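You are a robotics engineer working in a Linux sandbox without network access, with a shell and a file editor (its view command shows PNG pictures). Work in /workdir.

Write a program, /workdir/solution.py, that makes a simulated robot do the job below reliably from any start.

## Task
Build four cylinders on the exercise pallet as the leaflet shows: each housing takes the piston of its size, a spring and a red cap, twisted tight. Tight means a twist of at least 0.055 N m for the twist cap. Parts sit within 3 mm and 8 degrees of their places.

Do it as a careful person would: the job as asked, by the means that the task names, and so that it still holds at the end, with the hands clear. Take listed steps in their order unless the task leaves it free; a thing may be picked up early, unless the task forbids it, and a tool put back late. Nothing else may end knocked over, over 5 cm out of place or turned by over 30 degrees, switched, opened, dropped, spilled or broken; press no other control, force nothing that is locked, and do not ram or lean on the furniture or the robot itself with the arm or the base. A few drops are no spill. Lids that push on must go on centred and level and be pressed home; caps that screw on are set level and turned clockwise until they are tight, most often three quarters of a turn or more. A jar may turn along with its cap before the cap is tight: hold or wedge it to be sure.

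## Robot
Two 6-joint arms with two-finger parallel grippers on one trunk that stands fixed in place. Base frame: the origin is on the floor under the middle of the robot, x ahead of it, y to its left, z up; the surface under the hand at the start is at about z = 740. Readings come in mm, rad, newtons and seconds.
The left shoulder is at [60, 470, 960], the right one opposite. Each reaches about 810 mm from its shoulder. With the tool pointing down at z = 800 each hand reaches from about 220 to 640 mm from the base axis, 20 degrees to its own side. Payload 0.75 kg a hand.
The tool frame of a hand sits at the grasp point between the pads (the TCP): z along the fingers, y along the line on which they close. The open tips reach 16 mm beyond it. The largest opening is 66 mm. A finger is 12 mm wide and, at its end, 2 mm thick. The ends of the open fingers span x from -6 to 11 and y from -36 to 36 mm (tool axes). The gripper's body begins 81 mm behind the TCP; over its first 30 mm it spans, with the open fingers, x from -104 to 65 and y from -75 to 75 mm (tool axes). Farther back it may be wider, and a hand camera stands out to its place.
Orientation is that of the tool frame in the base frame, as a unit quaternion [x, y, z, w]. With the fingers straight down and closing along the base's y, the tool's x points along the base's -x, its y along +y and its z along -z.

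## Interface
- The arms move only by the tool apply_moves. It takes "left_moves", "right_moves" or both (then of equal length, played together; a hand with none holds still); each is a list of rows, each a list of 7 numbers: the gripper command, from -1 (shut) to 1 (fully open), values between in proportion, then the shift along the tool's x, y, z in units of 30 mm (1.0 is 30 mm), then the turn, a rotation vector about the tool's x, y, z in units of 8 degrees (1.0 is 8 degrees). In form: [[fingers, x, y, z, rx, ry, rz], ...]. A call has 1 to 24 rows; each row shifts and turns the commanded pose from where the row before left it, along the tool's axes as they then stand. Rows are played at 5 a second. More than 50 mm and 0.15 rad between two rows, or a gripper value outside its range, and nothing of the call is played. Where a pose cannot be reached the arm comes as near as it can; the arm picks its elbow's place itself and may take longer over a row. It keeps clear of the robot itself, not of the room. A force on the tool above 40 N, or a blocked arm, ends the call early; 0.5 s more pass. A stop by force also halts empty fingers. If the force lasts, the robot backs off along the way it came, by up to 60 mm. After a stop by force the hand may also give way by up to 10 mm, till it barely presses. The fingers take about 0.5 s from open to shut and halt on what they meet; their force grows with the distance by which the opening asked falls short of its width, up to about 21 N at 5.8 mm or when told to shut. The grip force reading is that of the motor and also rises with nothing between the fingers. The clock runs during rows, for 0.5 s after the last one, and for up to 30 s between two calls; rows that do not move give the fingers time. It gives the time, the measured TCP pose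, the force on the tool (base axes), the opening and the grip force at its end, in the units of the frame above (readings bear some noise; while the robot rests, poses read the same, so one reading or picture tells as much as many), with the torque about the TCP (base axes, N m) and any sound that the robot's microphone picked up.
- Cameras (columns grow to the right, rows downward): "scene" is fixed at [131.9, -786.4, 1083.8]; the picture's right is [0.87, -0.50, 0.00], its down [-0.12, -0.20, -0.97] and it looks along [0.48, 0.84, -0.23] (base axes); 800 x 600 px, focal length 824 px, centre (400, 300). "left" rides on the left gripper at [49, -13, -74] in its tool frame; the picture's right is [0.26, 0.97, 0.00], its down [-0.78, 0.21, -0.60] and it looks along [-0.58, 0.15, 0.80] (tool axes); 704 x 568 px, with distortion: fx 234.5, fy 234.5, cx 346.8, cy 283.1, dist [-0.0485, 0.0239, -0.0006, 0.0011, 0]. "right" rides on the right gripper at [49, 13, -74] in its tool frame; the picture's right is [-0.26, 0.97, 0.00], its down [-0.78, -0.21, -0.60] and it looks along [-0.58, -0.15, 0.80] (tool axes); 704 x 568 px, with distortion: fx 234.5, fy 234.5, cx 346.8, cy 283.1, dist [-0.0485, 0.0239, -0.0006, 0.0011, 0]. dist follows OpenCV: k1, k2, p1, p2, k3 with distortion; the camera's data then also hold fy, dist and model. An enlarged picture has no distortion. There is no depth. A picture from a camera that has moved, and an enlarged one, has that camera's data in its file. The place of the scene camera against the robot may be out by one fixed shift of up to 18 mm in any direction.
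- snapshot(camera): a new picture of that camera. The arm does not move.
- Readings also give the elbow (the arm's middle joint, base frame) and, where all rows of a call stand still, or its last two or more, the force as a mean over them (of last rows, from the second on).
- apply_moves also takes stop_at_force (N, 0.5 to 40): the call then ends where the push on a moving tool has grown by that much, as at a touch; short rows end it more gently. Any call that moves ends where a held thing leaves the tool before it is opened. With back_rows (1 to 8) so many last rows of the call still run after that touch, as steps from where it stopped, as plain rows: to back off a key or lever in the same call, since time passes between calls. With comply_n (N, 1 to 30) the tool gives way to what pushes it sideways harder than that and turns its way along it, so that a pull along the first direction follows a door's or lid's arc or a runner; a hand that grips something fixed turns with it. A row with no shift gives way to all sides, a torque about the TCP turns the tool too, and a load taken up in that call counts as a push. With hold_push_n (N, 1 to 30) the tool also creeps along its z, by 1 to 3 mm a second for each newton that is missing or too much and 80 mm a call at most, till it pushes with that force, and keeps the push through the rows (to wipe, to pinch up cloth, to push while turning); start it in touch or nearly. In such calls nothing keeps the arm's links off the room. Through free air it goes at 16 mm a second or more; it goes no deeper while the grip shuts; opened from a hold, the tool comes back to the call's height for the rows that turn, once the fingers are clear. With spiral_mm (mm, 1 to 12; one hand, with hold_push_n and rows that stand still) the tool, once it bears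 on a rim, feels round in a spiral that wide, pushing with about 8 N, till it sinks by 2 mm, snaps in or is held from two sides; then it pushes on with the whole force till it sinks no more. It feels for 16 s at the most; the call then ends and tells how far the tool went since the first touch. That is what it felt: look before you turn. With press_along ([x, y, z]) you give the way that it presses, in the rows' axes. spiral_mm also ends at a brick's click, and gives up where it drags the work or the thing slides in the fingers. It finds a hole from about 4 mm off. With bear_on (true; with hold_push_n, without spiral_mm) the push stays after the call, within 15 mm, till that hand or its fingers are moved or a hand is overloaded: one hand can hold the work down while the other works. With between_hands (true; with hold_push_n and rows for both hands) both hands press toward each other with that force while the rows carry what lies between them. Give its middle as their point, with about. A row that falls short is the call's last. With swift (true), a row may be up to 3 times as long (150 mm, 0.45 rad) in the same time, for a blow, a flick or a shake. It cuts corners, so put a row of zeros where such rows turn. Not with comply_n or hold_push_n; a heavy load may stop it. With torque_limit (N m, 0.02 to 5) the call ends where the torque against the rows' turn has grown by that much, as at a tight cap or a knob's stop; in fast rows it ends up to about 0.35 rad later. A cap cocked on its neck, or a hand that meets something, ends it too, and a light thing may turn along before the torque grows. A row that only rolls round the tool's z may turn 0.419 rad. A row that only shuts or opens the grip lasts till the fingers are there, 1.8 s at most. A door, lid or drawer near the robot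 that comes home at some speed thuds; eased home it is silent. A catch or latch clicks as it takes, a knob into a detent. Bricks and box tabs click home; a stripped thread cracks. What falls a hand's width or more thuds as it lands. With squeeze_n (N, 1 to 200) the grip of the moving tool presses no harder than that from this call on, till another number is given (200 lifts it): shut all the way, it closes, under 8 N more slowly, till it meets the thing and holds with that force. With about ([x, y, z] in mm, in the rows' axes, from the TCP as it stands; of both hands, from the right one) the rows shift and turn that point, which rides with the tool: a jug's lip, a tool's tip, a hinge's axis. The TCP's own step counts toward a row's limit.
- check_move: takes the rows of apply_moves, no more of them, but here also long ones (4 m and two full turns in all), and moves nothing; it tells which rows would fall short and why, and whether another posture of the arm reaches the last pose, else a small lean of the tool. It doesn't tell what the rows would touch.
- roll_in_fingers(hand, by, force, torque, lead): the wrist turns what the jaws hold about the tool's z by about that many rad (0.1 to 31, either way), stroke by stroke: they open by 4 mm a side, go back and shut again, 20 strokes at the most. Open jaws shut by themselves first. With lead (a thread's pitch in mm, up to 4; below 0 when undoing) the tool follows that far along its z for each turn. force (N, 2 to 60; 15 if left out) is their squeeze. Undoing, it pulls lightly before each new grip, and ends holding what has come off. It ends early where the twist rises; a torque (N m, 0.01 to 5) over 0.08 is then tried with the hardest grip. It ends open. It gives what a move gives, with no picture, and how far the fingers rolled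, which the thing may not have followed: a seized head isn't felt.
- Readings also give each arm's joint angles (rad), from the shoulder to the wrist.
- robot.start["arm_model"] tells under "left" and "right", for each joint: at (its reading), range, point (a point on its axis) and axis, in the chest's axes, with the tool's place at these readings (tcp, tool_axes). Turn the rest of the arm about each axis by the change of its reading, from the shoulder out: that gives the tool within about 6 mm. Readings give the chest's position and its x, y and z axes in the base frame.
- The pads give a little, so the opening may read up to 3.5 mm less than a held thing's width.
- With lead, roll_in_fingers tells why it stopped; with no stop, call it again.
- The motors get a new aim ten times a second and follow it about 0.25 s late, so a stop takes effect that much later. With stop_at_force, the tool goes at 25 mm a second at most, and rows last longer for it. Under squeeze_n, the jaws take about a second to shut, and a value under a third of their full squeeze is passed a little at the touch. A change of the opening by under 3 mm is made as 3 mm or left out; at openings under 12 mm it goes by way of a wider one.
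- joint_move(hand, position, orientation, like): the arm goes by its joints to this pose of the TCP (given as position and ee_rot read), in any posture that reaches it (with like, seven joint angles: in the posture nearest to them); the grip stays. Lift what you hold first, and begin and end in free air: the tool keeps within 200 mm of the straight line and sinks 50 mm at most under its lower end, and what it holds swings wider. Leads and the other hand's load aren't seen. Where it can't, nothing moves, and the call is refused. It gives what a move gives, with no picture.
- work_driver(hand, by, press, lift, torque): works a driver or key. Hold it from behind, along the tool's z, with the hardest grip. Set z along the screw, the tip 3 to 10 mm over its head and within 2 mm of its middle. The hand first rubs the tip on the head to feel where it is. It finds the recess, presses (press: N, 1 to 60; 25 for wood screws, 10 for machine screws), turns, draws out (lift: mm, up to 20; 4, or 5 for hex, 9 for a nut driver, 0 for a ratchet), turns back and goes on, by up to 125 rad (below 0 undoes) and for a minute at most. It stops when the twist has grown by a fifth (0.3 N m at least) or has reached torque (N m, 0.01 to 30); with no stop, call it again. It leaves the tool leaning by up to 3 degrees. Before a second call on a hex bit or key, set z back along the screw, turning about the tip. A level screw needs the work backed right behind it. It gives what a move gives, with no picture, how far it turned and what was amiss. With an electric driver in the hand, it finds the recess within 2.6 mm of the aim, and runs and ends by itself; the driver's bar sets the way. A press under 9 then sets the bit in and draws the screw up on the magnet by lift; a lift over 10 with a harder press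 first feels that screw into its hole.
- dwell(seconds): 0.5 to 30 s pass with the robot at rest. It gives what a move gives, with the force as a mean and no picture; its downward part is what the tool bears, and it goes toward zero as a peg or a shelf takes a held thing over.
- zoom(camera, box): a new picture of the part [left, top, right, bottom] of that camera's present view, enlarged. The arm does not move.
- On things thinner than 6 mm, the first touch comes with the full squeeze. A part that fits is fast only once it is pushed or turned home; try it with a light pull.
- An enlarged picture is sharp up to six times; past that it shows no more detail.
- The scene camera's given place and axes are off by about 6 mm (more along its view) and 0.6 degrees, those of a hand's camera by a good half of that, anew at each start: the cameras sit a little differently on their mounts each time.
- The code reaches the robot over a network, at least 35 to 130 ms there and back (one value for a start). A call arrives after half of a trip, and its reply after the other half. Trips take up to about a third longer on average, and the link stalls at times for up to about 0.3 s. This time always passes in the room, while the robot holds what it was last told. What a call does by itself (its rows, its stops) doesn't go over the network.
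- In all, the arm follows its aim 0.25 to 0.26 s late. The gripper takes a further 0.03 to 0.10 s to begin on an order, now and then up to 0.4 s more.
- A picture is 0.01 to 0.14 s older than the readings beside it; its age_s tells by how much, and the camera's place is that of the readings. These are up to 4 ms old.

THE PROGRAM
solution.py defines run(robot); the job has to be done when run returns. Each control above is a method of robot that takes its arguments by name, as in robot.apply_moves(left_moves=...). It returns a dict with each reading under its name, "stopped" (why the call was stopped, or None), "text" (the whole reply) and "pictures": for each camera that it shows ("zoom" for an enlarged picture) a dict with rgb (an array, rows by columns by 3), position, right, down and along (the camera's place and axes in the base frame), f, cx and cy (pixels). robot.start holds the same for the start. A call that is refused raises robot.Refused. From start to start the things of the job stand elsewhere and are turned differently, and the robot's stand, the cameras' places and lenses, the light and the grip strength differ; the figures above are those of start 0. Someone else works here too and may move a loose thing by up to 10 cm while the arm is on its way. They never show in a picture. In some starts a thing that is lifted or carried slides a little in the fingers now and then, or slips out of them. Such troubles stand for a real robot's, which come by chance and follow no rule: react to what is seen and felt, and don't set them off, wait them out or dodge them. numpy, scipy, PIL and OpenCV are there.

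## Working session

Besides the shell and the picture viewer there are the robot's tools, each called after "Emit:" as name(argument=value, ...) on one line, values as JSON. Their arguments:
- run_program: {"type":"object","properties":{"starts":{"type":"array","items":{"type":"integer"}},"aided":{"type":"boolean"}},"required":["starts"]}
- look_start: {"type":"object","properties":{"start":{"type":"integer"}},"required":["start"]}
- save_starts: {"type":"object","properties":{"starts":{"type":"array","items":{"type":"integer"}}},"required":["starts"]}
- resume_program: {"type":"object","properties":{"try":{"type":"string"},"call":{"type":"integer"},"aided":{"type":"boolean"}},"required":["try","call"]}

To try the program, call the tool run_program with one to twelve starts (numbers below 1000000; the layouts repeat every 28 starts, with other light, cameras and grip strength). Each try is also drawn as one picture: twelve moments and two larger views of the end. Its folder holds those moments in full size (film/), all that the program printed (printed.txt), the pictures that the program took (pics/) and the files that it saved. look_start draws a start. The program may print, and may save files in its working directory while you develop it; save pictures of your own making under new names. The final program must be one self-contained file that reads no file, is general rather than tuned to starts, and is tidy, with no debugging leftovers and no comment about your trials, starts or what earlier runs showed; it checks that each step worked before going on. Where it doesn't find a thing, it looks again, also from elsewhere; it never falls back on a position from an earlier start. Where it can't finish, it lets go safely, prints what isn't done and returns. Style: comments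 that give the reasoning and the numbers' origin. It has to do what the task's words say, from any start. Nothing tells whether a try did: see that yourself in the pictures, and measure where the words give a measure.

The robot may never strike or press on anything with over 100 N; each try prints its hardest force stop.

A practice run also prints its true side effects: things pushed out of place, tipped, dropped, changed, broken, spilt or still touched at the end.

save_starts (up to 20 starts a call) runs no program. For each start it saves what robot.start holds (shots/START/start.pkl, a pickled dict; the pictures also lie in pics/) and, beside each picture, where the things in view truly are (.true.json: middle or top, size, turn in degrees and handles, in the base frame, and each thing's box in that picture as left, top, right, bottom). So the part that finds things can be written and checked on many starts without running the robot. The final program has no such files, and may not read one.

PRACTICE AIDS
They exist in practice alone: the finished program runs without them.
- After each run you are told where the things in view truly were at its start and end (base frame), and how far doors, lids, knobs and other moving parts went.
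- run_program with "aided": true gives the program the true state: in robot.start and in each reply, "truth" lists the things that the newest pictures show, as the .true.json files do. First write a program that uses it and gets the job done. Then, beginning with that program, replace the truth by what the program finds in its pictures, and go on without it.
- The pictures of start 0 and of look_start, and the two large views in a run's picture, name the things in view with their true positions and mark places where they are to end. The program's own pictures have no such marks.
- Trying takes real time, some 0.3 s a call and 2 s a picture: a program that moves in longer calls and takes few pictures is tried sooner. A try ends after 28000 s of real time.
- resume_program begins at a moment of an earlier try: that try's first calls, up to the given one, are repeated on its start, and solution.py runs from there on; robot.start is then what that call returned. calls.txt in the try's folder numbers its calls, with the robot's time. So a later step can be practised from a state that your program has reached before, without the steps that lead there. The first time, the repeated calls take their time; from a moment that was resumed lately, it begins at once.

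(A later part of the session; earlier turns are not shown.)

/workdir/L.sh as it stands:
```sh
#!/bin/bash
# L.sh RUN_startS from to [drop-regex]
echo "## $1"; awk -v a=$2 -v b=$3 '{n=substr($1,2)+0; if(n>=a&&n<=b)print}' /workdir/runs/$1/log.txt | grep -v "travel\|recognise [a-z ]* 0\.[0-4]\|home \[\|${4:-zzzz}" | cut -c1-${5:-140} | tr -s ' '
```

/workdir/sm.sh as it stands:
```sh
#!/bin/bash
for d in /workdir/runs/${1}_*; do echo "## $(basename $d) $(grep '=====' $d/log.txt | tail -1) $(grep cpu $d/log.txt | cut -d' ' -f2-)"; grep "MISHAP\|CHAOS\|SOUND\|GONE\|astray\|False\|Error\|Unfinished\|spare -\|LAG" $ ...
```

Emit:
run_program(starts=[292,293,294,295,296,297,298,299,300,301,302,303], aided=true)

```text
start 292: the program ran to its end; ended at 2462 s after 1189 calls; force stops 0; side effects: none; picture: runs/062_start292/film.png
truly, at the start (base frame, mm): narrow housing middle [471.0, 285.0, 760.0], turned 147.0 degrees; narrow piston middle [677.0, 161.0, 746.0], turned 117.0 degrees; piston spring middle [670.0, -173.0, 756.0], turned -35.0 degrees; wide housing middle [638.0, 411.0, 760.0], turned 146.0 degrees; wide piston middle [477.0, 227.0, 760.0], turned 90.0 degrees; piston spring middle [562.0, -393.0, 747.0], turned 1.0 degrees; wide housing middle [544.0, 395.0, 760.0], turned -60.0 degrees; wide piston middle [469.0, 377.0, 760.0], turned -80.0 degrees; piston spring middle [456.0, -226.0, 748.0], turned -31.0 degrees; wide housing middle [579.0, 259.0, 760.0], turned 131.0 degrees; wide piston middle [623.0, 315.0, 760.0], turned -92.0 degrees; piston spring middle [530.0, -214.0, 756.0], turned -113.0 degrees; twist cap middle [617.0, -134.0, 762.0], turned -91.0 degrees; twist cap middle [615.0, -204.0, 762.0], turned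 -66.0 degrees; twist cap middle [614.0, -273.0, 762.0], turned -41.0 degrees; twist cap middle [612.0, -343.0, 762.0], turned -16.0 degrees
truly, at the end (base frame, mm): narrow housing middle [575.0, 69.0, 801.0], turned -104.0 degrees; wide housing middle [576.0, 1.0, 801.0], turned 54.0 degrees; wide piston middle [576.0, 2.0, 804.0], turned -177.0 degrees; piston spring middle [466.0, 1.0, 804.0], turned 176.0 degrees; wide housing middle [465.0, 2.0, 801.0], turned -101.0 degrees; wide piston middle [465.0, 71.0, 804.0], turned -121.0 degrees; wide housing middle [465.0, 71.0, 801.0], turned 102.0 degrees; wide piston middle [465.0, 2.0, 804.0], turned -98.0 degrees; twist cap middle [575.0, 69.0, 814.0], turned -119.0 degrees; twist cap middle [576.0, 1.0, 814.0], turned -45.0 degrees; twist cap middle [465.0, 71.0, 814.0], turned -38.0 degrees; twist cap middle [465.0, 2.0, 814.0], turned -33.0 degrees; hose plug middle [498.0, -422.0, 746.0], turned -90.0 degrees; hose plug middle [498.0, -487.0, 746.0], turned -90.0 degrees; housing board middle [556.0, 282.0, 744.0], turned -93.0 degrees; hose plug middle [498.0, 492.0, 746.0], turned 90.0 degrees
The far left cylinder is built; its cap took 0.15 N m.
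The far right cylinder is built; its cap took 0.11 N m.
The near left cylinder is built; its cap took 0.09 N m.
The near right cylinder is built; its cap took 0.09 N m.
DONE
calls 1189 real 3188

start 293: the program ran to its end; ended at 1199 s after 797 calls; force stops 0; side effects: none; picture: runs/062_start293/film.png
truly, at the start (base frame, mm): narrow housing middle [459.0, 401.0, 759.0], turned 164.0 degrees; narrow piston middle [548.0, 295.0, 760.0], turned 121.0 degrees; piston spring middle [544.0, -328.0, 756.0], turned -101.0 degrees; wide housing middle [470.0, 289.0, 760.0], turned 165.0 degrees; wide piston middle [522.0, 370.0, 760.0], turned -130.0 degrees; piston spring middle [663.0, -152.0, 756.0], turned -155.0 degrees; wide housing middle [617.0, 433.0, 760.0], turned 94.0 degrees; wide piston middle [511.0, 234.0, 760.0], turned -169.0 degrees; piston spring middle [470.0, -308.0, 756.0], turned -164.0 degrees; wide housing middle [593.0, 204.0, 760.0], turned 173.0 degrees; wide piston middle [434.0, 238.0, 747.0], turned 96.0 degrees; piston spring middle [470.0, -244.0, 756.0], turned 142.0 degrees; twist cap middle [610.0, -131.0, 762.0], turned -89.0 degrees; twist cap middle [611.0, -200.0, 762.0], turned -64.0 degrees; twist cap middle [612.0, -270.0, 762.0], turned -39.0 degrees; twist cap middle [612.0, -340.0, 762.0], turned -14.0 degrees
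truly, at the end (base frame, mm): narrow housing middle [575.0, 68.0, 801.0], turned -103.0 degrees; narrow piston middle [575.0, 68.0, 804.0], turned 122.0 degrees; wide housing middle [576.0, 1.0, 801.0], turned -73.0 degrees; wide piston middle [465.0, 2.0, 804.0], turned 179.0 degrees; wide housing middle [465.0, 2.0, 801.0], turned 57.0 degrees; wide piston middle [465.0, 69.0, 804.0], turned 173.0 degrees; wide housing middle [465.0, 69.0, 801.0], turned 156.0 degrees; wide piston middle [577.0, 1.0, 804.0], turned -119.0 degrees; twist cap middle [575.0, 68.0, 814.0], turned -66.0 degrees; twist cap middle [576.0, 1.0, 814.0], turned -69.0 degrees; twist cap middle [465.0, 69.0, 814.0], turned -29.0 degrees; twist cap middle [465.0, 2.0, 814.0], turned -15.0 degrees; hose plug middle [498.0, -422.0, 746.0], turned -90.0 degrees; housing board middle [565.0, 300.0, 744.0], turned -90.0 degrees; hose plug middle [498.0, 492.0, 746.0], turned 90.0 degrees; cap board middle [567.0, -234.0, 753.0], turned -89.0 degrees
The far left cylinder is built; its cap took 0.10 N m.
The far right cylinder is built; its cap took 0.08 N m.
The near left cylinder is built; its cap took 0.13 N m.
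The near right cylinder is built; its cap took 0.10 N m.
DONE
calls 797 real 1341

start 294: the program ran to its end; ended at 921 s after 533 calls; force stops 1, the hardest at 42 N; side effects: cy spring is still touched; picture: runs/062_start294/film.png
truly, at the start (base frame, mm): narrow housing middle [454.0, 283.0, 758.0], turned -128.0 degrees; narrow piston middle [479.0, 352.0, 760.0], turned -155.0 degrees; piston spring middle [536.0, -167.0, 756.0], turned 127.0 degrees; wide housing middle [480.0, 410.0, 760.0], turned -139.0 degrees; wide piston middle [699.0, 332.0, 747.0], turned -109.0 degrees; piston spring middle [656.0, -375.0, 756.0], turned 88.0 degrees; wide housing middle [557.0, 407.0, 760.0], turned -28.0 degrees; wide piston middle [611.0, 212.0, 760.0], turned -62.0 degrees; piston spring middle [492.0, -226.0, 756.0], turned 18.0 degrees; wide housing middle [606.0, 307.0, 760.0], turned 104.0 degrees; wide piston middle [641.0, 422.0, 760.0], turned -168.0 degrees; piston spring middle [462.0, -308.0, 756.0], turned -162.0 degrees; twist cap middle [606.0, -143.0, 762.0], turned -90.0 degrees; twist cap middle [606.0, -213.0, 762.0], turned -65.0 degrees; twist cap middle [606.0, -283.0, 762.0], turned -40.0 degrees; twist cap middle [606.0, -352.0, 762.0], turned -15.0 degrees
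truly, at the end (base frame, mm): narrow housing middle [586.0, 69.0, 811.0], turned -177.0 degrees; piston spring middle [695.0, 46.0, 747.0], turned 39.0 degrees; wide housing middle [576.0, 0.0, 801.0], turned -31.0 degrees; wide piston middle [466.0, 68.0, 804.0], turned -48.0 degrees; piston spring middle [656.0, -375.0, 756.0], turned 88.0 degrees; wide housing middle [465.0, 0.0, 801.0], turned -63.0 degrees; wide piston middle [575.0, 0.0, 804.0], turned -44.0 degrees; piston spring middle [557.0, 76.0, 893.0], turned 82.0 degrees; wide housing middle [465.0, 68.0, 801.0], turned 88.0 degrees; piston spring middle [462.0, -308.0, 756.0], turned -162.0 degrees; twist cap middle [606.0, -143.0, 762.0], turned -90.0 degrees; twist cap middle [606.0, -213.0, 762.0], turned -65.0 degrees; twist cap middle [606.0, -283.0, 762.0], turned -40.0 degrees; twist cap middle [606.0, -352.0, 762.0], turned -15.0 degrees; exercise pallet middle [521.0, 34.0, 772.0], turned -90.0 degrees; pallet fixture middle [520.0, 35.0, 755.0], turned -90.0 degrees
"/workdir/src/i_job.py", line 276, in set_down
    raise Unfinished(f"there is no place to set the {arm.held.kind.name} down")
g_calibration.Unfinished: there is no place to set the black spring down

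calls 533 real 1374

start 295: the program ran to its end; ended at 1469 s after 881 calls; force stops 0; side effects: none; picture: runs/062_start295/film.png
truly, at the start (base frame, mm): narrow housing middle [640.0, 268.0, 760.0], turned 87.0 degrees; narrow piston middle [553.0, 278.0, 760.0], turned -25.0 degrees; piston spring middle [463.0, -393.0, 747.0], turned 175.0 degrees; wide housing middle [460.0, 388.0, 759.0], turned 180.0 degrees; wide piston middle [434.0, 433.0, 747.0], turned 109.0 degrees; piston spring middle [552.0, -350.0, 756.0], turned 163.0 degrees; wide housing middle [608.0, 344.0, 760.0], turned 4.0 degrees; wide piston middle [551.0, 467.0, 747.0], turned 7.0 degrees; piston spring middle [466.0, -292.0, 756.0], turned -150.0 degrees; wide housing middle [533.0, 222.0, 760.0], turned 15.0 degrees; wide piston middle [482.0, 198.0, 760.0], turned 84.0 degrees; piston spring middle [519.0, -282.0, 756.0], turned -142.0 degrees; twist cap middle [604.0, -123.0, 762.0], turned -89.0 degrees; twist cap middle [605.0, -193.0, 762.0], turned -64.0 degrees; twist cap middle [607.0, -262.0, 762.0], turned -39.0 degrees; twist cap middle [608.0, -332.0, 762.0], turned -14.0 degrees
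truly, at the end (base frame, mm): narrow housing middle [577.0, 68.0, 801.0], turned 59.0 degrees; narrow piston middle [577.0, 68.0, 804.0], turned -82.0 degrees; wide housing middle [576.0, 1.0, 801.0], turned 42.0 degrees; wide piston middle [466.0, 69.0, 804.0], turned 138.0 degrees; wide housing middle [465.0, 1.0, 801.0], turned -52.0 degrees; wide piston middle [465.0, 1.0, 804.0], turned 166.0 degrees; wide housing middle [466.0, 69.0, 801.0], turned 5.0 degrees; twist cap middle [466.0, 69.0, 814.0], turned -116.0 degrees; twist cap middle [576.0, 1.0, 814.0], turned -131.0 degrees; twist cap middle [577.0, 68.0, 814.0], turned -45.0 degrees; twist cap middle [465.0, 1.0, 814.0], turned -29.0 degrees; hose plug middle [498.0, -422.0, 746.0], turned -90.0 degrees; hose plug middle [498.0, -458.0, 746.0], turned 90.0 degrees; hose plug middle [498.0, -487.0, 746.0], turned -90.0 degrees; housing board middle [565.0, 300.0, 744.0], turned -90.0 degrees; hose plug middle [498.0, -523.0, 746.0], turned 90.0 degrees
The far left cylinder is built; its cap took 0.14 N m.
The far right cylinder is built; its cap took 0.13 N m.
The near left cylinder is built; its cap took 0.11 N m.
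The near right cylinder is built; its cap took 0.16 N m.
DONE
calls 881 real 1684

start 296: the program ran to its end; ended at 1868 s after 1006 calls; force stops 0; side effects: none; picture: runs/062_start296/film.png
truly, at the start (base frame, mm): narrow housing middle [623.0, 308.0, 760.0], turned -153.0 degrees; narrow piston middle [691.0, 430.0, 746.0], turned -102.0 degrees; piston spring middle [670.0, -266.0, 747.0], turned -90.0 degrees; wide housing middle [592.0, 227.0, 760.0], turned 88.0 degrees; wide piston middle [452.0, 282.0, 755.0], turned 106.0 degrees; piston spring middle [480.0, -181.0, 756.0], turned 141.0 degrees; wide housing middle [492.0, 412.0, 760.0], turned 49.0 degrees; wide piston middle [561.0, 338.0, 760.0], turned -104.0 degrees; piston spring middle [460.0, -317.0, 756.0], turned 16.0 degrees; wide housing middle [503.0, 215.0, 760.0], turned 161.0 degrees; wide piston middle [469.0, 321.0, 760.0], turned -169.0 degrees; piston spring middle [503.0, -304.0, 756.0], turned -39.0 degrees; twist cap middle [597.0, -126.0, 762.0], turned -90.0 degrees; twist cap middle [598.0, -196.0, 762.0], turned -65.0 degrees; twist cap middle [598.0, -265.0, 762.0], turned -40.0 degrees; twist cap middle [598.0, -335.0, 762.0], turned -15.0 degrees
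truly, at the end (base frame, mm): narrow housing middle [576.0, 68.0, 801.0], turned 170.0 degrees; narrow piston middle [576.0, 68.0, 804.0], turned 77.0 degrees; piston spring middle [466.0, 2.0, 804.0], turned 111.0 degrees; wide housing middle [576.0, 1.0, 801.0], turned -7.0 degrees; wide piston middle [576.0, 1.0, 804.0], turned -143.0 degrees; piston spring middle [576.0, 68.0, 804.0], turned -61.0 degrees; wide housing middle [465.0, 2.0, 801.0], turned -22.0 degrees; wide piston middle [465.0, 2.0, 804.0], turned -161.0 degrees; piston spring middle [466.0, 67.0, 804.0], turned 88.0 degrees; wide housing middle [465.0, 68.0, 801.0], turned 131.0 degrees; wide piston middle [465.0, 68.0, 804.0], turned 145.0 degrees; piston spring middle [575.0, 0.0, 804.0], turned -11.0 degrees; twist cap middle [576.0, 68.0, 814.0], turned -136.0 degrees; twist cap middle [576.0, 1.0, 814.0], turned -73.0 degrees; twist cap middle [465.0, 2.0, 814.0], turned -59.0 degrees; twist cap middle [465.0, 68.0, 814.0], turned 0.0 degrees
The far left cylinder is built; its cap took 0.08 N m.
The far right cylinder is built; its cap took 0.07 N m.
The near left cylinder is built; its cap took 0.14 N m.
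The near right cylinder is built; its cap took 0.15 N m.
DONE
calls 1006 real 2525

start 297: the program ran to its end; ended at 1401 s after 903 calls; force stops 1, the hardest at 41 N; side effects: none; picture: runs/062_start297/film.png
truly, at the start (base frame, mm): narrow housing middle [634.0, 345.0, 760.0], turned -45.0 degrees; narrow piston middle [482.0, 318.0, 760.0], turned -82.0 degrees; piston spring middle [481.0, -115.0, 756.0], turned 17.0 degrees; wide housing middle [664.0, 236.0, 760.0], turned -171.0 degrees; wide piston middle [525.0, 482.0, 760.0], turned -93.0 degrees; piston spring middle [680.0, -275.0, 747.0], turned -90.0 degrees; wide housing middle [637.0, 436.0, 760.0], turned -42.0 degrees; wide piston middle [593.0, 280.0, 760.0], turned -134.0 degrees; piston spring middle [497.0, -209.0, 756.0], turned 129.0 degrees; wide housing middle [453.0, 386.0, 758.0], turned 128.0 degrees; wide piston middle [475.0, 466.0, 760.0], turned 62.0 degrees; piston spring middle [445.0, -297.0, 747.0], turned 91.0 degrees; twist cap middle [610.0, -76.0, 762.0], turned -90.0 degrees; twist cap middle [610.0, -145.0, 762.0], turned -65.0 degrees; twist cap middle [610.0, -215.0, 762.0], turned -40.0 degrees; twist cap middle [610.0, -285.0, 762.0], turned -15.0 degrees
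truly, at the end (base frame, mm): narrow housing middle [575.0, 118.0, 801.0], turned -51.0 degrees; narrow piston middle [575.0, 118.0, 804.0], turned -66.0 degrees; wide housing middle [575.0, 51.0, 801.0], turned 174.0 degrees; wide piston middle [464.0, 50.0, 804.0], turned -162.0 degrees; piston spring middle [465.0, 49.0, 804.0], turned -150.0 degrees; wide housing middle [465.0, 118.0, 801.0], turned -85.0 degrees; wide piston middle [575.0, 51.0, 804.0], turned -119.0 degrees; wide housing middle [464.0, 50.0, 801.0], turned -126.0 degrees; twist cap middle [575.0, 118.0, 814.0], turned -5.0 degrees; twist cap middle [575.0, 51.0, 814.0], turned -53.0 degrees; twist cap middle [465.0, 118.0, 814.0], turned -147.0 degrees; twist cap middle [464.0, 50.0, 814.0], turned -71.0 degrees; hose plug middle [498.0, -372.0, 746.0], turned -90.0 degrees; hose plug middle [498.0, -408.0, 746.0], turned 90.0 degrees; hose plug middle [498.0, -437.0, 746.0], turned -90.0 degrees; housing board middle [565.0, 350.0, 744.0], turned -88.0 degrees
The far left cylinder is built; its cap took 0.08 N m.
The far right cylinder is built; its cap took 0.09 N m.
The near left cylinder is built; its cap took 0.12 N m.
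Not sure: the near right cap is on and was turned, but not felt to be tight.
DONE
calls 903 real 1624

start 298: the program ran to its end; ended at 1018 s after 663 calls; force stops 0; side effects: none; picture: runs/062_start298/film.png
truly, at the start (base frame, mm): narrow housing middle [502.0, 360.0, 760.0], turned -46.0 degrees; narrow piston middle [594.0, 382.0, 760.0], turned 28.0 degrees; piston spring middle [472.0, -170.0, 756.0], turned 125.0 degrees; wide housing middle [477.0, 448.0, 759.0], turned -90.0 degrees; wide piston middle [517.0, 229.0, 760.0], turned 136.0 degrees; piston spring middle [527.0, -140.0, 756.0], turned 163.0 degrees; wide housing middle [570.0, 445.0, 759.0], turned -40.0 degrees; wide piston middle [646.0, 233.0, 760.0], turned 85.0 degrees; piston spring middle [502.0, -296.0, 756.0], turned 71.0 degrees; wide housing middle [456.0, 274.0, 758.0], turned -93.0 degrees; wide piston middle [613.0, 163.0, 760.0], turned 82.0 degrees; piston spring middle [499.0, -259.0, 756.0], turned 171.0 degrees; twist cap middle [612.0, -133.0, 762.0], turned -93.0 degrees; twist cap middle [608.0, -203.0, 762.0], turned -68.0 degrees; twist cap middle [604.0, -272.0, 762.0], turned -43.0 degrees; twist cap middle [601.0, -342.0, 762.0], turned -18.0 degrees
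truly, at the end (base frame, mm): narrow housing middle [575.0, 68.0, 801.0], turned -104.0 degrees; wide housing middle [577.0, 1.0, 801.0], turned 134.0 degrees; wide piston middle [577.0, 1.0, 804.0], turned 46.0 degrees; wide housing middle [466.0, 0.0, 801.0], turned 171.0 degrees; wide piston middle [466.0, 1.0, 804.0], turned 45.0 degrees; piston spring middle [466.0, 0.0, 804.0], turned 94.0 degrees; wide housing middle [465.0, 68.0, 801.0], turned 33.0 degrees; wide piston middle [465.0, 68.0, 804.0], turned 64.0 degrees; twist cap middle [575.0, 68.0, 814.0], turned -71.0 degrees; twist cap middle [577.0, 1.0, 814.0], turned -75.0 degrees; twist cap middle [465.0, 68.0, 814.0], turned 11.0 degrees; twist cap middle [466.0, 0.0, 814.0], turned -37.0 degrees; hose plug middle [498.0, -422.0, 746.0], turned -90.0 degrees; housing board middle [565.0, 300.0, 744.0], turned -90.0 degrees; hose plug middle [498.0, 492.0, 746.0], turned 90.0 degrees; cap board middle [563.0, -232.0, 753.0], turned -93.0 degrees
The far left cylinder is built; its cap took 0.11 N m.
The far right cylinder is built; its cap took 0.10 N m.
The near left cylinder is built; its cap took 0.11 N m.
The near right cylinder is built; its cap took 0.13 N m.
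DONE
calls 663 real 1129

start 299: the program ran to its end; ended at 1198 s after 754 calls; force stops 0; side effects: none; picture: runs/062_start299/film.png
truly, at the start (base frame, mm): narrow housing middle [677.0, 424.0, 758.0], turned 78.0 degrees; narrow piston middle [575.0, 334.0, 760.0], turned 157.0 degrees; piston spring middle [537.0, -163.0, 756.0], turned -171.0 degrees; wide housing middle [471.0, 260.0, 760.0], turned 130.0 degrees; wide piston middle [611.0, 395.0, 760.0], turned 62.0 degrees; piston spring middle [525.0, -195.0, 756.0], turned -90.0 degrees; wide housing middle [578.0, 451.0, 758.0], turned -103.0 degrees; wide piston middle [646.0, 131.0, 747.0], turned -164.0 degrees; piston spring middle [431.0, -230.0, 748.0], turned 154.0 degrees; wide housing middle [624.0, 339.0, 760.0], turned -79.0 degrees; wide piston middle [472.0, 200.0, 760.0], turned -71.0 degrees; piston spring middle [492.0, -283.0, 756.0], turned 82.0 degrees; twist cap middle [610.0, -126.0, 762.0], turned -90.0 degrees; twist cap middle [610.0, -195.0, 762.0], turned -65.0 degrees; twist cap middle [610.0, -265.0, 762.0], turned -40.0 degrees; twist cap middle [610.0, -335.0, 762.0], turned -15.0 degrees
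truly, at the end (base frame, mm): narrow housing middle [577.0, 68.0, 801.0], turned 36.0 degrees; narrow piston middle [577.0, 68.0, 804.0], turned -180.0 degrees; piston spring middle [577.0, 67.0, 804.0], turned -120.0 degrees; wide housing middle [576.0, 1.0, 801.0], turned -143.0 degrees; wide piston middle [465.0, 68.0, 804.0], turned 10.0 degrees; piston spring middle [466.0, 68.0, 804.0], turned -80.0 degrees; wide housing middle [465.0, 1.0, 801.0], turned -131.0 degrees; wide piston middle [466.0, 1.0, 804.0], turned -30.0 degrees; wide housing middle [465.0, 69.0, 801.0], turned -121.0 degrees; piston spring middle [467.0, 1.0, 804.0], turned 110.0 degrees; twist cap middle [576.0, 1.0, 814.0], turned -109.0 degrees; twist cap middle [577.0, 68.0, 814.0], turned -62.0 degrees; twist cap middle [465.0, 69.0, 814.0], turned -61.0 degrees; twist cap middle [465.0, 1.0, 814.0], turned -34.0 degrees; hose plug middle [498.0, -422.0, 746.0], turned -90.0 degrees; hose plug middle [498.0, 492.0, 746.0], turned 90.0 degrees
The far left cylinder is built; its cap took 0.08 N m.
The far right cylinder is built; its cap took 0.07 N m.
The near left cylinder is built; its cap took 0.07 N m.
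The near right cylinder is built; its cap took 0.12 N m.
DONE
calls 754 real 1276

start 300: the program ran to its end; ended at 1292 s after 760 calls; force stops 0; side effects: none; picture: runs/062_start300/film.png
truly, at the start (base frame, mm): narrow housing middle [476.0, 233.0, 760.0], turned -30.0 degrees; narrow piston middle [538.0, 219.0, 760.0], turned -113.0 degrees; piston spring middle [493.0, -356.0, 756.0], turned 85.0 degrees; wide housing middle [629.0, 331.0, 760.0], turned -106.0 degrees; wide piston middle [602.0, 205.0, 760.0], turned 97.0 degrees; piston spring middle [558.0, -238.0, 756.0], turned 76.0 degrees; wide housing middle [519.0, 300.0, 760.0], turned 64.0 degrees; wide piston middle [509.0, 352.0, 760.0], turned 26.0 degrees; piston spring middle [518.0, -238.0, 756.0], turned 115.0 degrees; wide housing middle [601.0, 401.0, 760.0], turned -37.0 degrees; wide piston middle [475.0, 473.0, 747.0], turned 169.0 degrees; piston spring middle [409.0, -239.0, 748.0], turned -122.0 degrees; twist cap middle [623.0, -131.0, 762.0], turned -94.0 degrees; twist cap middle [618.0, -200.0, 762.0], turned -69.0 degrees; twist cap middle [613.0, -270.0, 762.0], turned -44.0 degrees; twist cap middle [609.0, -339.0, 762.0], turned -19.0 degrees
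truly, at the end (base frame, mm): narrow housing middle [576.0, 68.0, 801.0], turned 95.0 degrees; narrow piston middle [577.0, 68.0, 804.0], turned -90.0 degrees; piston spring middle [466.0, 3.0, 804.0], turned 84.0 degrees; wide housing middle [576.0, 0.0, 801.0], turned 162.0 degrees; wide piston middle [576.0, -1.0, 804.0], turned 28.0 degrees; wide housing middle [466.0, 69.0, 801.0], turned 47.0 degrees; wide piston middle [466.0, 69.0, 804.0], turned 19.0 degrees; piston spring middle [467.0, 69.0, 804.0], turned 118.0 degrees; wide housing middle [465.0, 2.0, 801.0], turned -76.0 degrees; wide piston middle [465.0, 2.0, 804.0], turned -96.0 degrees; twist cap middle [576.0, 68.0, 814.0], turned -60.0 degrees; twist cap middle [576.0, 0.0, 814.0], turned 118.0 degrees; twist cap middle [466.0, 69.0, 814.0], turned -83.0 degrees; twist cap middle [465.0, 2.0, 814.0], turned -36.0 degrees; hose plug middle [498.0, -422.0, 746.0], turned -90.0 degrees; hose plug middle [498.0, -458.0, 746.0], turned 90.0 degrees
The far left cylinder is built; its cap took 0.15 N m.
The far right cylinder is built; its cap took 0.11 N m.
The near left cylinder is built; its cap took 0.08 N m.
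The near right cylinder is built; its cap took 0.11 N m.
DONE
calls 760 real 1602

start 301: the program ran to its end; ended at 1012 s after 681 calls; force stops 0; side effects: none; picture: runs/062_start301/film.png
truly, at the start (base frame, mm): narrow housing middle [647.0, 351.0, 760.0], turned 176.0 degrees; narrow piston middle [477.0, 212.0, 760.0], turned 134.0 degrees; piston spring middle [561.0, -116.0, 756.0], turned -121.0 degrees; wide housing middle [473.0, 418.0, 760.0], turned -101.0 degrees; wide piston middle [592.0, 427.0, 760.0], turned -7.0 degrees; piston spring middle [685.0, -167.0, 747.0], turned -92.0 degrees; wide housing middle [650.0, 427.0, 760.0], turned 28.0 degrees; wide piston middle [489.0, 280.0, 760.0], turned 44.0 degrees; piston spring middle [525.0, -265.0, 756.0], turned -90.0 degrees; wide housing middle [669.0, 148.0, 757.0], turned 166.0 degrees; wide piston middle [548.0, 230.0, 760.0], turned -64.0 degrees; piston spring middle [413.0, -303.0, 748.0], turned 71.0 degrees; twist cap middle [610.0, -126.0, 762.0], turned -90.0 degrees; twist cap middle [610.0, -195.0, 762.0], turned -65.0 degrees; twist cap middle [610.0, -265.0, 762.0], turned -40.0 degrees; twist cap middle [610.0, -334.0, 762.0], turned -15.0 degrees
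truly, at the end (base frame, mm): narrow housing middle [575.0, 69.0, 801.0], turned 146.0 degrees; wide housing middle [575.0, 1.0, 801.0], turned -11.0 degrees; wide piston middle [466.0, -1.0, 804.0], turned -68.0 degrees; wide housing middle [465.0, 0.0, 801.0], turned -27.0 degrees; wide housing middle [464.0, 67.0, 801.0], turned 168.0 degrees; piston spring middle [466.0, -1.0, 804.0], turned 68.0 degrees; twist cap middle [575.0, 69.0, 814.0], turned -125.0 degrees; twist cap middle [575.0, 1.0, 814.0], turned -123.0 degrees; twist cap middle [464.0, 67.0, 814.0], turned -78.0 degrees; twist cap middle [465.0, 0.0, 814.0], turned -30.0 degrees; hose plug middle [498.0, -422.0, 746.0], turned -90.0 degrees; housing board middle [565.0, 300.0, 744.0], turned -90.0 degrees; hose plug middle [498.0, 492.0, 746.0], turned 90.0 degrees; hose plug middle [498.0, -523.0, 746.0], turned 90.0 degrees; cap board middle [566.0, -229.0, 753.0], turned -89.0 degrees; hose plug middle [498.0, 528.0, 746.0], turned -90.0 degrees
The far left cylinder is built; its cap took 0.07 N m.
The far right cylinder is built; its cap took 0.13 N m.
The near left cylinder is built; its cap took 0.09 N m.
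The near right cylinder is built; its cap took 0.07 N m.
DONE
calls 681 real 1068

start 302: the program ran to its end; ended at 1555 s after 820 calls; force stops 0; side effects: none; picture: runs/062_start302/film.png
truly, at the start (base frame, mm): narrow housing middle [543.0, 267.0, 760.0], turned -53.0 degrees; narrow piston middle [662.0, 263.0, 760.0], turned 38.0 degrees; piston spring middle [520.0, -157.0, 756.0], turned 7.0 degrees; wide housing middle [481.0, 198.0, 760.0], turned 168.0 degrees; wide piston middle [696.0, 191.0, 747.0], turned -104.0 degrees; piston spring middle [551.0, -303.0, 756.0], turned 2.0 degrees; wide housing middle [580.0, 387.0, 760.0], turned 136.0 degrees; wide piston middle [625.0, 260.0, 760.0], turned 22.0 degrees; piston spring middle [511.0, -276.0, 756.0], turned 132.0 degrees; wide housing middle [469.0, 377.0, 760.0], turned 53.0 degrees; wide piston middle [484.0, 326.0, 760.0], turned 90.0 degrees; piston spring middle [403.0, -237.0, 748.0], turned -34.0 degrees; twist cap middle [613.0, -126.0, 762.0], turned -88.0 degrees; twist cap middle [616.0, -196.0, 762.0], turned -63.0 degrees; twist cap middle [619.0, -266.0, 762.0], turned -38.0 degrees; twist cap middle [622.0, -335.0, 762.0], turned -13.0 degrees
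truly, at the end (base frame, mm): narrow housing middle [576.0, 68.0, 801.0], turned -106.0 degrees; narrow piston middle [577.0, 68.0, 804.0], turned 4.0 degrees; wide housing middle [574.0, 1.0, 801.0], turned -104.0 degrees; wide piston middle [465.0, 2.0, 804.0], turned 59.0 degrees; wide housing middle [465.0, 2.0, 801.0], turned 97.0 degrees; wide housing middle [465.0, 70.0, 801.0], turned 12.0 degrees; twist cap middle [576.0, 68.0, 814.0], turned -108.0 degrees; twist cap middle [574.0, 1.0, 814.0], turned -69.0 degrees; twist cap middle [465.0, 70.0, 814.0], turned -39.0 degrees; twist cap middle [465.0, 2.0, 814.0], turned -29.0 degrees; hose plug middle [498.0, -422.0, 746.0], turned -90.0 degrees; hose plug middle [498.0, 492.0, 746.0], turned 90.0 degrees; housing board middle [565.0, 300.0, 744.0], turned -90.0 degrees; hose plug middle [498.0, 528.0, 746.0], turned -90.0 degrees; cap board middle [576.0, -232.0, 753.0], turned -87.0 degrees; hose plug middle [498.0, 557.0, 746.0], turned 90.0 degrees
The far left cylinder is built; its cap took 0.08 N m.
The far right cylinder is built; its cap took 0.08 N m.
The near left cylinder is built; its cap took 0.09 N m.
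The near right cylinder is built; its cap took 0.11 N m.
DONE
calls 820 real 2194

start 303: the program ran to its end; ended at 2076 s after 1034 calls; force stops 1, the hardest at 40 N; side effects: none; picture: runs/062_start303/film.png
truly, at the start (base frame, mm): narrow housing middle [546.0, 386.0, 760.0], turned -140.0 degrees; narrow piston middle [649.0, 131.0, 746.0], turned -35.0 degrees; piston spring middle [531.0, -138.0, 756.0], turned 134.0 degrees; wide housing middle [615.0, 407.0, 760.0], turned -127.0 degrees; wide piston middle [676.0, 330.0, 755.0], turned -132.0 degrees; piston spring middle [539.0, -245.0, 756.0], turned 10.0 degrees; wide housing middle [454.0, 367.0, 758.0], turned -90.0 degrees; wide piston middle [517.0, 186.0, 760.0], turned -85.0 degrees; piston spring middle [395.0, -330.0, 748.0], turned 47.0 degrees; wide housing middle [455.0, 434.0, 758.0], turned 70.0 degrees; wide piston middle [489.0, 292.0, 760.0], turned -169.0 degrees; piston spring middle [481.0, -216.0, 756.0], turned 107.0 degrees; twist cap middle [610.0, -126.0, 762.0], turned -90.0 degrees; twist cap middle [610.0, -195.0, 762.0], turned -65.0 degrees; twist cap middle [610.0, -265.0, 762.0], turned -40.0 degrees; twist cap middle [610.0, -335.0, 762.0], turned -15.0 degrees
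truly, at the end (base frame, mm): narrow housing middle [576.0, 69.0, 801.0], turned 148.0 degrees; wide housing middle [577.0, 1.0, 801.0], turned 131.0 degrees; wide piston middle [466.0, 2.0, 804.0], turned 162.0 degrees; wide housing middle [465.0, 70.0, 801.0], turned 13.0 degrees; wide housing middle [466.0, 1.0, 801.0], turned 154.0 degrees; twist cap middle [576.0, 69.0, 814.0], turned -119.0 degrees; twist cap middle [577.0, 1.0, 814.0], turned -171.0 degrees; twist cap middle [465.0, 70.0, 814.0], turned -93.0 degrees; twist cap middle [466.0, 1.0, 814.0], turned -31.0 degrees; hose plug middle [498.0, -422.0, 746.0], turned -90.0 degrees; hose plug middle [498.0, -458.0, 746.0], turned 90.0 degrees; hose plug middle [498.0, 492.0, 746.0], turned 90.0 degrees; housing board middle [564.0, 301.0, 744.0], turned -90.0 degrees; cap board middle [567.0, -230.0, 753.0], turned -90.0 degrees; hose plug middle [498.0, 528.0, 746.0], turned -90.0 degrees; hose plug middle [498.0, 557.0, 746.0], turned 90.0 degrees
The far left cylinder is built; its cap took 0.10 N m.
The far right cylinder is built; its cap took 0.06 N m.
The near left cylinder is built; its cap took 0.07 N m.
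The near right cylinder is built; its cap took 0.19 N m.
DONE
calls 1034 real 2770
```

```bash
cd /workdir && ./sm.sh 062 105 16
```

```text
## 062_start292 #1188 ===== end t 2458 real 3186 cpu 1060.69
#157 MISHAP the hand did not get to the brass piston
#187 LAG left 7.60 0.05
#189 MISHAP the arm fell short
#233   GONE brass piston [344.   25.5 747.8]
#352 MISHAP the blue piston is not where it was
#422 CHAOS drop black spring [347.3  30.9 770.2]
#424 MISHAP chaos: the held thing left the tool
#500 CHAOS drop black spring [565.7  70.1 837.4]
#502 MISHAP chaos: the held thing left the tool
#506  seated? black spring False 0.64 [-0.3 -0.1 -0.2] tilt 0.00
#509  seated? black spring False 0.65 [-0.3 -0.1  0. ] tilt 0.00
#510  astray 0.24 [ 1.1 -1.2 18.1] tilt 11.80
#838 CHAOS drop black spring [462.9  -8.5 878.7]
#840 MISHAP chaos: the held thing left the tool
#843  seated? black spring False 0.73 [-0.4 -0.4  0.4] tilt 0.00
#846  seated? black spring False 0.66 [ 0.3 -0.8 -0.5] tilt 0.00
14.73 3|11.15 3|8.71 5|8.57 3|
## 062_start293 #796 ===== end t 1194 real 1339 cpu 146.87
#87   recognise silver housing 0.34 [ 680.2 -546.9  804.3] tilt 62.56 low 780.80 out False
#675 CHAOS drop red cap [464.9   2.6 824.4]
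#677 MISHAP chaos: the held thing left the tool
#681  seated? red cap False 0.79 [ 0.3 -3.8  3.2] tilt 2.57
#683  seated? red cap False 0.81 [ 0.1 -4.   3.5] tilt 3.19
#684  astray 0.82 [ 0.1 -4.1 25.4] tilt 3.22
#713  seated? red cap False 0.79 [0.6 0.5 1.3] tilt 4.40
#715  seated? red cap False 0.83 [0.5 0.1 1.2] tilt 4.71
#716  astray 0.81 [ 0.5  0.1 23. ] tilt 4.72
#739  seated? red cap False 0.87 [ 1.4 -0.8  2.4] tilt 5.83
#741  seated? red cap False 0.89 [ 1.3 -0.3  2.3] tilt 6.16
#742  astray 0.88 [ 1.3 -0.3 24.1] tilt 6.17
#765   down [ 1.6  0.5 25.2] spare -0.47 tilt [ 6.1 -0.1]
#766 CHAOS drop red cap [466.8   8.2 833.6]
#768 MISHAP chaos: the held thing left the tool
9.53 3|8.22 3|13.34 3|9.86 3|
## 062_start294 #330 ===== 2 far left t 511 real 508 cpu 240.65
#384   down [ 2.9 -0.1 25.9] spare -2.14 tilt [-8.1  0.3]
#385 CHAOS drop black spring [583.6  60.1 849.3]
#387 MISHAP chaos: the held thing left the tool
#391  seated? black spring False 0.47 [ 0.1  0.2 -0.3] tilt 0.00
#394  seated? black spring False 0.50 [ 0.2  0.2 -0.2] tilt 0.00
#395  astray 0.60 [10.  -7.4 24.4] tilt 21.10
#397 MISHAP the black spring is not where it was
#401  seated? black spring False 0.54 [-0.1  0.  -0. ] tilt 0.00
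#404  seated? black spring False 0.52 [ 0.1  0.2 -0.2] tilt 0.00
#405  astray 0.61 [10.  -6.5 23.2] tilt 21.50
#407 MISHAP the black spring is not where it was
#411  seated? black spring False 0.57 [-0.2  0.  -0.1] tilt 0.00
#414  seated? black spring False 0.51 [ 0.1  0.2 -0.2] tilt 0.00
#415  astray 0.58 [10.8 -8.1 23.8] tilt 22.24
#417 MISHAP the black spring is not where it was
#421  seated? black spring False 0.58 [-0.1  0.2 -0.3] tilt 0.00

## 062_start295 #880 ===== end t 1464 real 1682 cpu 221.44
#40   recognise brass piston 0.40 [459.3 386.9 733.1] tilt 23.39 low 718.80 out False
#134 CHAOS drop green housing [460.9  72.1 811.2]
#136 MISHAP chaos: the held thing left the tool
#139  seated? green housing False 0.80 [-0.7  1.9  3. ] tilt 7.69
#141  seated? green housing False 0.80 [-0.7  1.8  3.2] tilt 7.64
#142  astray 0.83 [-0.6  1.8  3.1] tilt 7.64
#279 CHAOS drop blue piston [354.4  92.2 813.5]
#281 MISHAP chaos: the held thing left the tool
#300 CHAOS drop blue piston [555.2 466.8 769.3]
#302 MISHAP chaos: the held thing left the tool
#347 MISHAP the blue piston is not where it was
#364 MISHAP the fingers did not close on the blue piston
#475   down [ 1.8  0.9 24.2] spare -5.16 tilt [6.8 0.2]
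14.06 3|13.39 3|11.50 3|15.54 3|
## 062_start296 #1005 ===== end t 1864 real 2524 cpu 662.55
#68   down [1.6 0.7 4.5] spare -1.58 tilt [ 4.  -0.1]
#278 CHAOS drop blue piston [491.4 219.8 837.9]
#280 MISHAP chaos: the held thing left the tool
#377 CHAOS drop black spring [344.4 -27.4 772.5]
#379 MISHAP chaos: the held thing left the tool
#417 CHAOS drop black spring [567.5  76.9 833.6]
#419 MISHAP chaos: the held thing left the tool
#423  seated? black spring False 0.42 [-0.6  0.3 -0.8] tilt 0.00
#426  seated? black spring False 0.33 [-1.7  1.4 -3.2] tilt 0.00
#427  astray 0.78 [-5.2  0.5 29.5] tilt 83.62
#498   down [ 4.1  0.4 26.2] spare -2.37 tilt [-8.4  0.1]
#861 MISHAP stopped in row 10 (right hand): the held thing left the tool; the commanded pose is now the m
#892  seated? red cap False 0.87 [0.6 0.1 1.2] tilt 4.92
#895  seated? red cap False 0.86 [0.8 0.5 0.9] tilt 4.67
#896  astray 0.86 [ 0.8  0.5 22.7] tilt 4.66
8.25 4|7.35 3|14.47 3|14.92 3|
## 062_start297 #902 ===== end t 1396 real 1623 cpu 204.24
#51 MISHAP the silver housing is not where it was
#81 LAG left 15.75 0.03
#115 CHAOS drop green housing [445.8 389.  786.5]
#117 MISHAP chaos: the held thing left the tool
#128 MISHAP the arm fell short
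#185  seated? green housing False 0.33 [ 1.3 -0.3 -0. ] tilt 0.25
#187  seated? green housing False 0.36 [ 0.7 -0.7  0.1] tilt 0.40
#188  astray 0.36 [ 0.7 -0.7  0.1] tilt 0.39
#204 MISHAP no way to grasp the green housing
#206  seated? green housing False 0.24 [ 1.3  1.9 -0.5] tilt 2.84
#209  seated? green housing False 0.34 [ 0.7 -0.6 -0.2] tilt 0.34
#210  astray 0.37 [ 0.6 -0.5 -0.2] tilt 0.26
#235 MISHAP stopped in row 4 (left hand): the force on the tool passed its limit at 41 N (the readings ar
#238  seated? green housing False 0.10 [ 7.9 -1.   1.6] tilt 5.98
#241  seated? green housing False 0.17 [ 8.5 -5.5  2.3] tilt 8.05
#242  astray 0.75 [18.7 -5.1 23.7] tilt 99.72
8.08 3|8.98 3|12.18 4|4.75 6|
## 062_start298 #662 ===== end t 1013 real 1127 cpu 127.11
#55 MISHAP the silver housing is not where it was
#546 MISHAP stopped in row 14 (right hand): the held thing left the tool; the commanded pose is now the m
#550  seated? red cap False 0.03 [ 1.9 -1.3 -5.7] tilt 0.67
#553  seated? red cap False 0.00 [-3.2  2.9  5.9] tilt 20.49
#554  astray 0.30 [ 20.8 -37.5 -16.4] tilt 26.31
10.97 3|10.43 3|10.85 3|13.40 3|
## 062_start299 #753 ===== end t 1194 real 1274 cpu 146.33
#87 CHAOS drop yellow housing [469.9 262.8 775.8]
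#89 MISHAP chaos: the held thing left the tool
#158 CHAOS drop green housing [580.  453.2 785.4]
#160 MISHAP chaos: the held thing left the tool
8.01 3|7.23 3|7.31 4|12.26 3|
## 062_start300 #759 ===== end t 1287 real 1601 cpu 222.15
#218 CHAOS drop blue piston [466.8  70.9 831.6]
#220 MISHAP chaos: the held thing left the tool
#420 CHAOS drop black spring [ 502.8 -353.2  780. ]
#422 MISHAP chaos: the held thing left the tool
#495 CHAOS drop red cap [348.1 -37.  761.8]
#497 MISHAP chaos: the held thing left the tool
14.58 3|10.86 3|8.11 3|10.83 3|
## 062_start301 #680 ===== end t 1007 real 1065 cpu 119.24
#102 LAG left 20.41 0.03
#116 CHAOS drop green housing [454.6  74.8 813.7]
#118 MISHAP chaos: the held thing left the tool
#121  seated? green housing False 0.74 [-5.2  3.6  3.6] tilt 10.14
#123  seated? green housing False 0.74 [-4.7  3.3  3.2] tilt 9.95
#124  astray 0.75 [-4.7  3.3  3.1] tilt 9.95
#250 CHAOS drop blue piston [457.1  73.8 834.2]
#252 MISHAP chaos: the held thing left the tool
7.13 3|12.55 3|8.67 3|7.35 3|
## 062_start302 #819 ===== end t 1550 real 2192 cpu 540.42
#322 CHAOS drop black spring [356.   33.3 753.2]
#324 MISHAP chaos: the held thing left the tool
#363 CHAOS drop black spring [583.8  69.3 829.1]
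#365 MISHAP chaos: the held thing left the tool
#564   down [ 2.2  1.1 26.2] spare -2.43 tilt [-7.9  0.3]
#565 CHAOS drop black spring [475.3  -0.  847.9]
#567 MISHAP chaos: the held thing left the tool
8.04 4|8.18 3|8.52 5|11.43 3|
## 062_start303 #1033 ===== end t 2072 real 2769 cpu 874.30
#163 MISHAP the hand did not get to the brass piston
#250 CHAOS drop blue piston [527.  177.8 816.5]
#252 MISHAP chaos: the held thing left the tool
#327 CHAOS drop blue piston [574.7  -8.5 829.8]
#329 MISHAP chaos: the held thing left the tool
#484 CHAOS drop black spring [465.3  49.4 862.7]
#486 MISHAP chaos: the held thing left the tool
#489  seated? black spring False 0.56 [-0.2  0.1  0. ] tilt 0.00
#493  seated? black spring False 0.70 [-0.1  0.3 -0.4] tilt 0.00
#494  astray 0.27 [ 2.   1.  20.1] tilt 90.65
#886 MISHAP stopped in row 6 (right hand): the force on the tool passed its limit at 40 N (the readings a
9.83 3|6.30 5|6.67 6|18.62 3|
```

```bash
cd /workdir && ./L.sh 062_start294 372 400 'lower' 130; echo ...; ./L.sh 062_start294 470 540 'zzz' 130 | tail -42
```

```text
## 062_start294
#373 held 0.84 slid [-0.2 0.1 0.1] swung 0.25 pitch 20.01 w 13.80 y 0.02
#374 housing 0.69 [-0.6 -0.6 1.3] n 327
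#384 held 0.77 slid [0. 0. 0.] swung 0.00 pitch 20.01 w 13.80 y 0.02
#384 down [ 2.9 -0.1 25.9] spare -2.14 tilt [-8.1 0.3]
#385 CHAOS drop black spring [583.6 60.1 849.3]
#387 MISHAP chaos: the held thing left the tool
#390 housing 0.65 [-0.4 -0.7 1.2] n 399
#391 seated? black spring False 0.47 [ 0.1 0.2 -0.3] tilt 0.00
#393 housing 0.69 [-0.2 -0.7 1.1] n 399
#394 seated? black spring False 0.50 [ 0.2 0.2 -0.2] tilt 0.00
#395 astray 0.60 [10. -7.4 24.4] tilt 21.10
#395 grasp left cost 3.22 lean 41.10 pitch 20.00 way [ 0.6 -0.2 -1. ] span 14 open 30
#397 watch black spring 0.27 moved [ 1.7 4.1 -4.6] tilt 33.17 low 805.75
#397 MISHAP the black spring is not where it was
#400 housing 0.72 [-0.7 -1.6 0.5] n 383
...
## 062_start294
#479 recognise red cap 0.85 [ 609.2 -359.1 762.3] tilt 0.16 low 758.30 out True
#480 recognise black spring 0.84 [ 495.7 -232.6 756.4] tilt 0.58 low 747.59 out True
#480 grasp right cost 12.30 lean 20.00 pitch 20.00 way [ 0.4 0.5 -1. ] span 14 open 30
#482 watch black spring 0.88 moved [0.2 0.7 0.4] tilt 0.30 low 747.97
#486 watch black spring 0.81 moved [-0. 0.1 -0.1] tilt 0.33 low 747.88
#487 shut miss [ 0.2 0.5 -1.4] w 13.80
#490 held 0.85 slid [-0.4 -0. -0. ] swung 0.24 pitch 20.10 w 13.80 y 0.00
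#493 set down 0.13 tilt 1.39
#506 recognise black spring 0.83 [299.5 25.6 745.7] tilt 0.80 low 736.89 out True
#506 grasp left cost 0.30 lean 20.00 pitch 20.00 way [ 0.5 -0.4 -1. ] span 14 open 30
#508 watch black spring 0.86 moved [0.2 0.7 1.4] tilt 0.34 low 738.39
#511 watch black spring 0.79 moved [0.2 0.2 0.6] tilt 0.21 low 738.97
#512 shut miss [-1. -1.4 0.6] w 13.80
#515 held 0.85 slid [-0.1 -0.1 0.6] swung 0.29 pitch 20.47 w 13.80 y -0.01
#516 housing 0.10 [-0.7 3.5 -0.6] n 341
#524 lower [-0.8 -0.8 28.8] push 0.00
#525 lower [-0.2 -0.8 29. ] push 2.15
#526 lower [ 0.7 -0.4 29.5] push 4.68
#527 lower [ 1.2 -0.2 29.6] push 6.78
#528 held 0.32 slid [-0. 0. 0.] swung 0.00 pitch 20.47 w 13.80 y -0.01
#528 down [ 1.2 -0.2 29.6] spare -5.04 tilt [-8.7 0.2]
#531 held 0.84 slid [-5.4 0.1 -9.3] swung 20.10 pitch 0.67 w 13.80 y -0.10
#532 housing 0.13 [-2.8 0.7 6.7] n 386
#533 Traceback (most recent call last):
#533 snapshot 22 rows 0 time 21.79
#533 apply_moves 326 rows 2313 time 407.81
#533 zoom 185 rows 0 time 214.36
#533 cpu 240.65
```

```bash
cd /workdir && ./L.sh 062_start297 165 275 'lower' 130 | head -60; grep "twist\|REL" runs/062_start297/log.txt | tail -14 | cut -c1-130 | tr -s ' '; ./L.sh 062_start303 866 890 'zzz' 130
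```

```text
## 062_start297
#165 watch green housing 0.43 moved [ 0.2 0.3 -1.4] tilt 89.99 low 738.65
#169 watch green housing 0.40 moved [-0.3 0.2 -0.2] tilt 89.92 low 738.74
#170 shut miss [ 1.2 0.3 -0.7] w 39.10
#174 held 0.40 slid [-0.1 0.1 -0.2] swung 0.29 pitch 45.15 w 39.10 y 0.05
#182 held 0.41 slid [-0.2 0.1 -0.1] swung 0.27 pitch 45.18 w 39.10 y 0.05
#182 down [0.9 0.7 1.4] spare 1.57 tilt [3.9 0.3]
#185 seated? green housing False 0.33 [ 1.3 -0.3 -0. ] tilt 0.25
#187 seated? green housing False 0.36 [ 0.7 -0.7 0.1] tilt 0.40
#188 astray 0.36 [ 0.7 -0.7 0.1] tilt 0.39
#204 recognise green housing 0.58 [460. 54.3 800.6] tilt 176.76 low 787.05 out True
#204 MISHAP no way to grasp the green housing
#206 seated? green housing False 0.24 [ 1.3 1.9 -0.5] tilt 2.84
#209 seated? green housing False 0.34 [ 0.7 -0.6 -0.2] tilt 0.34
#210 astray 0.37 [ 0.6 -0.5 -0.2] tilt 0.26
#224 recognise green housing 0.59 [459.9 49. 809.9] tilt 142.63 low 787.90 out True
#225 recognise red cap 0.83 [606. -73. 761.6] tilt 0.22 low 757.53 out True
#225 grasp left cost 24.03 lean 32.63 pitch 110.00 way [ 0.3 -0.1 -1. ] span 40 open 56
#228 watch green housing 0.42 moved [ -3.3 0.5 -19. ] tilt 145.43 low 769.42
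#235 STOPPED stopped in row 4 (left hand): the force on the tool passed its limit at 41 N (the readings are from after the stop); 
#235 MISHAP stopped in row 4 (left hand): the force on the tool passed its limit at 41 N (the readings are from after the stop); t
#238 seated? green housing False 0.10 [ 7.9 -1. 1.6] tilt 5.98
#241 seated? green housing False 0.17 [ 8.5 -5.5 2.3] tilt 8.05
#242 astray 0.75 [18.7 -5.1 23.7] tilt 99.72
#242 grasp left cost 9.95 lean 49.72 pitch 50.00 way [ 0.6 -0.3 -1. ] span 40 open 56
#245 watch green housing 0.76 moved [-1.2 0. -0.8] tilt 99.88 low 787.82
#249 watch green housing 0.60 moved [-0. 0.2 -0.2] tilt 99.95 low 787.64
#250 shut miss [-0.1 -0.1 0.3] w 38.60
#254 held 0.71 slid [0.2 0. 0.1] swung 0.56 pitch 49.35 w 38.60 y 0.09
#258 CHAOS drop green housing [455.6 54. 810.5]
#260 MISHAP chaos: the held thing left the tool
#263 seated? green housing False 0.81 [-3.8 0.2 3.9] tilt 10.13
#265 seated? green housing False 0.78 [-4.7 0. 3.6] tilt 10.33
#266 astray 0.80 [-4.6 0. 3.7] tilt 10.33
#266 grasp left cost 0.57 lean 19.67 pitch 30.00 way [ 0.6 -0.3 -1. ] span 40 open 56
#268 watch green housing 0.79 moved [ 0. -0.3 0. ] tilt 10.29 low 788.97
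#271 watch green housing 0.75 moved [-0.1 0.7 -0.2] tilt 10.27 low 788.77
#272 shut miss [ 0.2 -0.7 -0.2] w 38.60
#275 held 0.82 slid [-1. 0.1 -0.2] swung 0.23 pitch 30.14 w 38.60 y 0.08
#847 TRUE housing[466 51] t1 z[789 815] cap[466 51] t1 z[811 819] yaw -91 REL 113
#851 TRUE housing[465 49] t0 z[789 814] cap[465 50] t0 z[811 819] yaw -88 REL 113
#855 twist right lean 30.00 F [ 5.1 6.7 23.3] [8.3]
#860 TRUE housing[465 50] t0 z[789 814] cap[465 50] t0 z[810 818] yaw -89 REL 66
#864 twist right lean 30.00 F [-0.7 -1.9 22.7] [8.3 4.9]
#869 TRUE housing[464 49] t0 z[789 814] cap[464 49] t0 z[810 818] yaw -98 REL 55
#873 twist right lean 30.00 F [ 4.6 5. 23.9] [ 8.3 4.9 13.7]
#878 TRUE housing[464 50] t0 z[789 814] cap[464 50] t0 z[810 818] yaw -110 REL 55
#882 twist right lean 30.00 F [ 3.4 3.8 25.2] [ 8.3 4.9 13.7 16.7]
#886 TRUE housing[465 51] t0 z[789 814] cap[465 51] t0 z[810 818] yaw -111 REL 55
#890 twist right lean 30.00 F [ 3.7 4. 25.6] [ 8.3 4.9 13.7 16.7 13.1]
#895 TRUE housing[464 50] t0 z[789 814] cap[464 50] t0 z[810 818] yaw -124 REL 54
#899 twist right lean 30.00 F [ 4. 3.2 25.6] [ 8.3 4.9 13.7 16.7 13.1 16.9]
#902 TRUE housing[464 50] t0 z[789 814] cap[464 50] t0 z[810 818] yaw -126 REL 55
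## 062_start303
#869 twist right lean 45.00 F [ 4. 1.4 24.2] [12.1 14.4]
#874 TRUE housing[576 1] t0 z[789 814] cap[576 1] t0 z[810 818] yaw 139 REL 58
#874 seated? red cap True 0.74 [-0.7 -0.1 -0.8] tilt 0.37
#878 twist right lean 45.00 F [ 3.3 0.3 23.9] [12.1 14.4 17.7]
#883 TRUE housing[576 1] t0 z[789 814] cap[576 1] t0 z[810 818] yaw 132 REL 58
#883 seated? red cap True 0.70 [-0.9 -0.1 -0.6] tilt 0.30
#886 STOPPED stopped in row 6 (right hand): the force on the tool passed its limit at 40 N (the readings are from after the stop);
#886 MISHAP stopped in row 6 (right hand): the force on the tool passed its limit at 40 N (the readings are from after the stop); 
#890 TRUE housing[575 1] t0 z[789 814] cap[575 1] t0 z[810 818] yaw 133 REL 58
#890 seated? red cap True 0.70 [-1.2 0.2 -0.7] tilt 0.47
```

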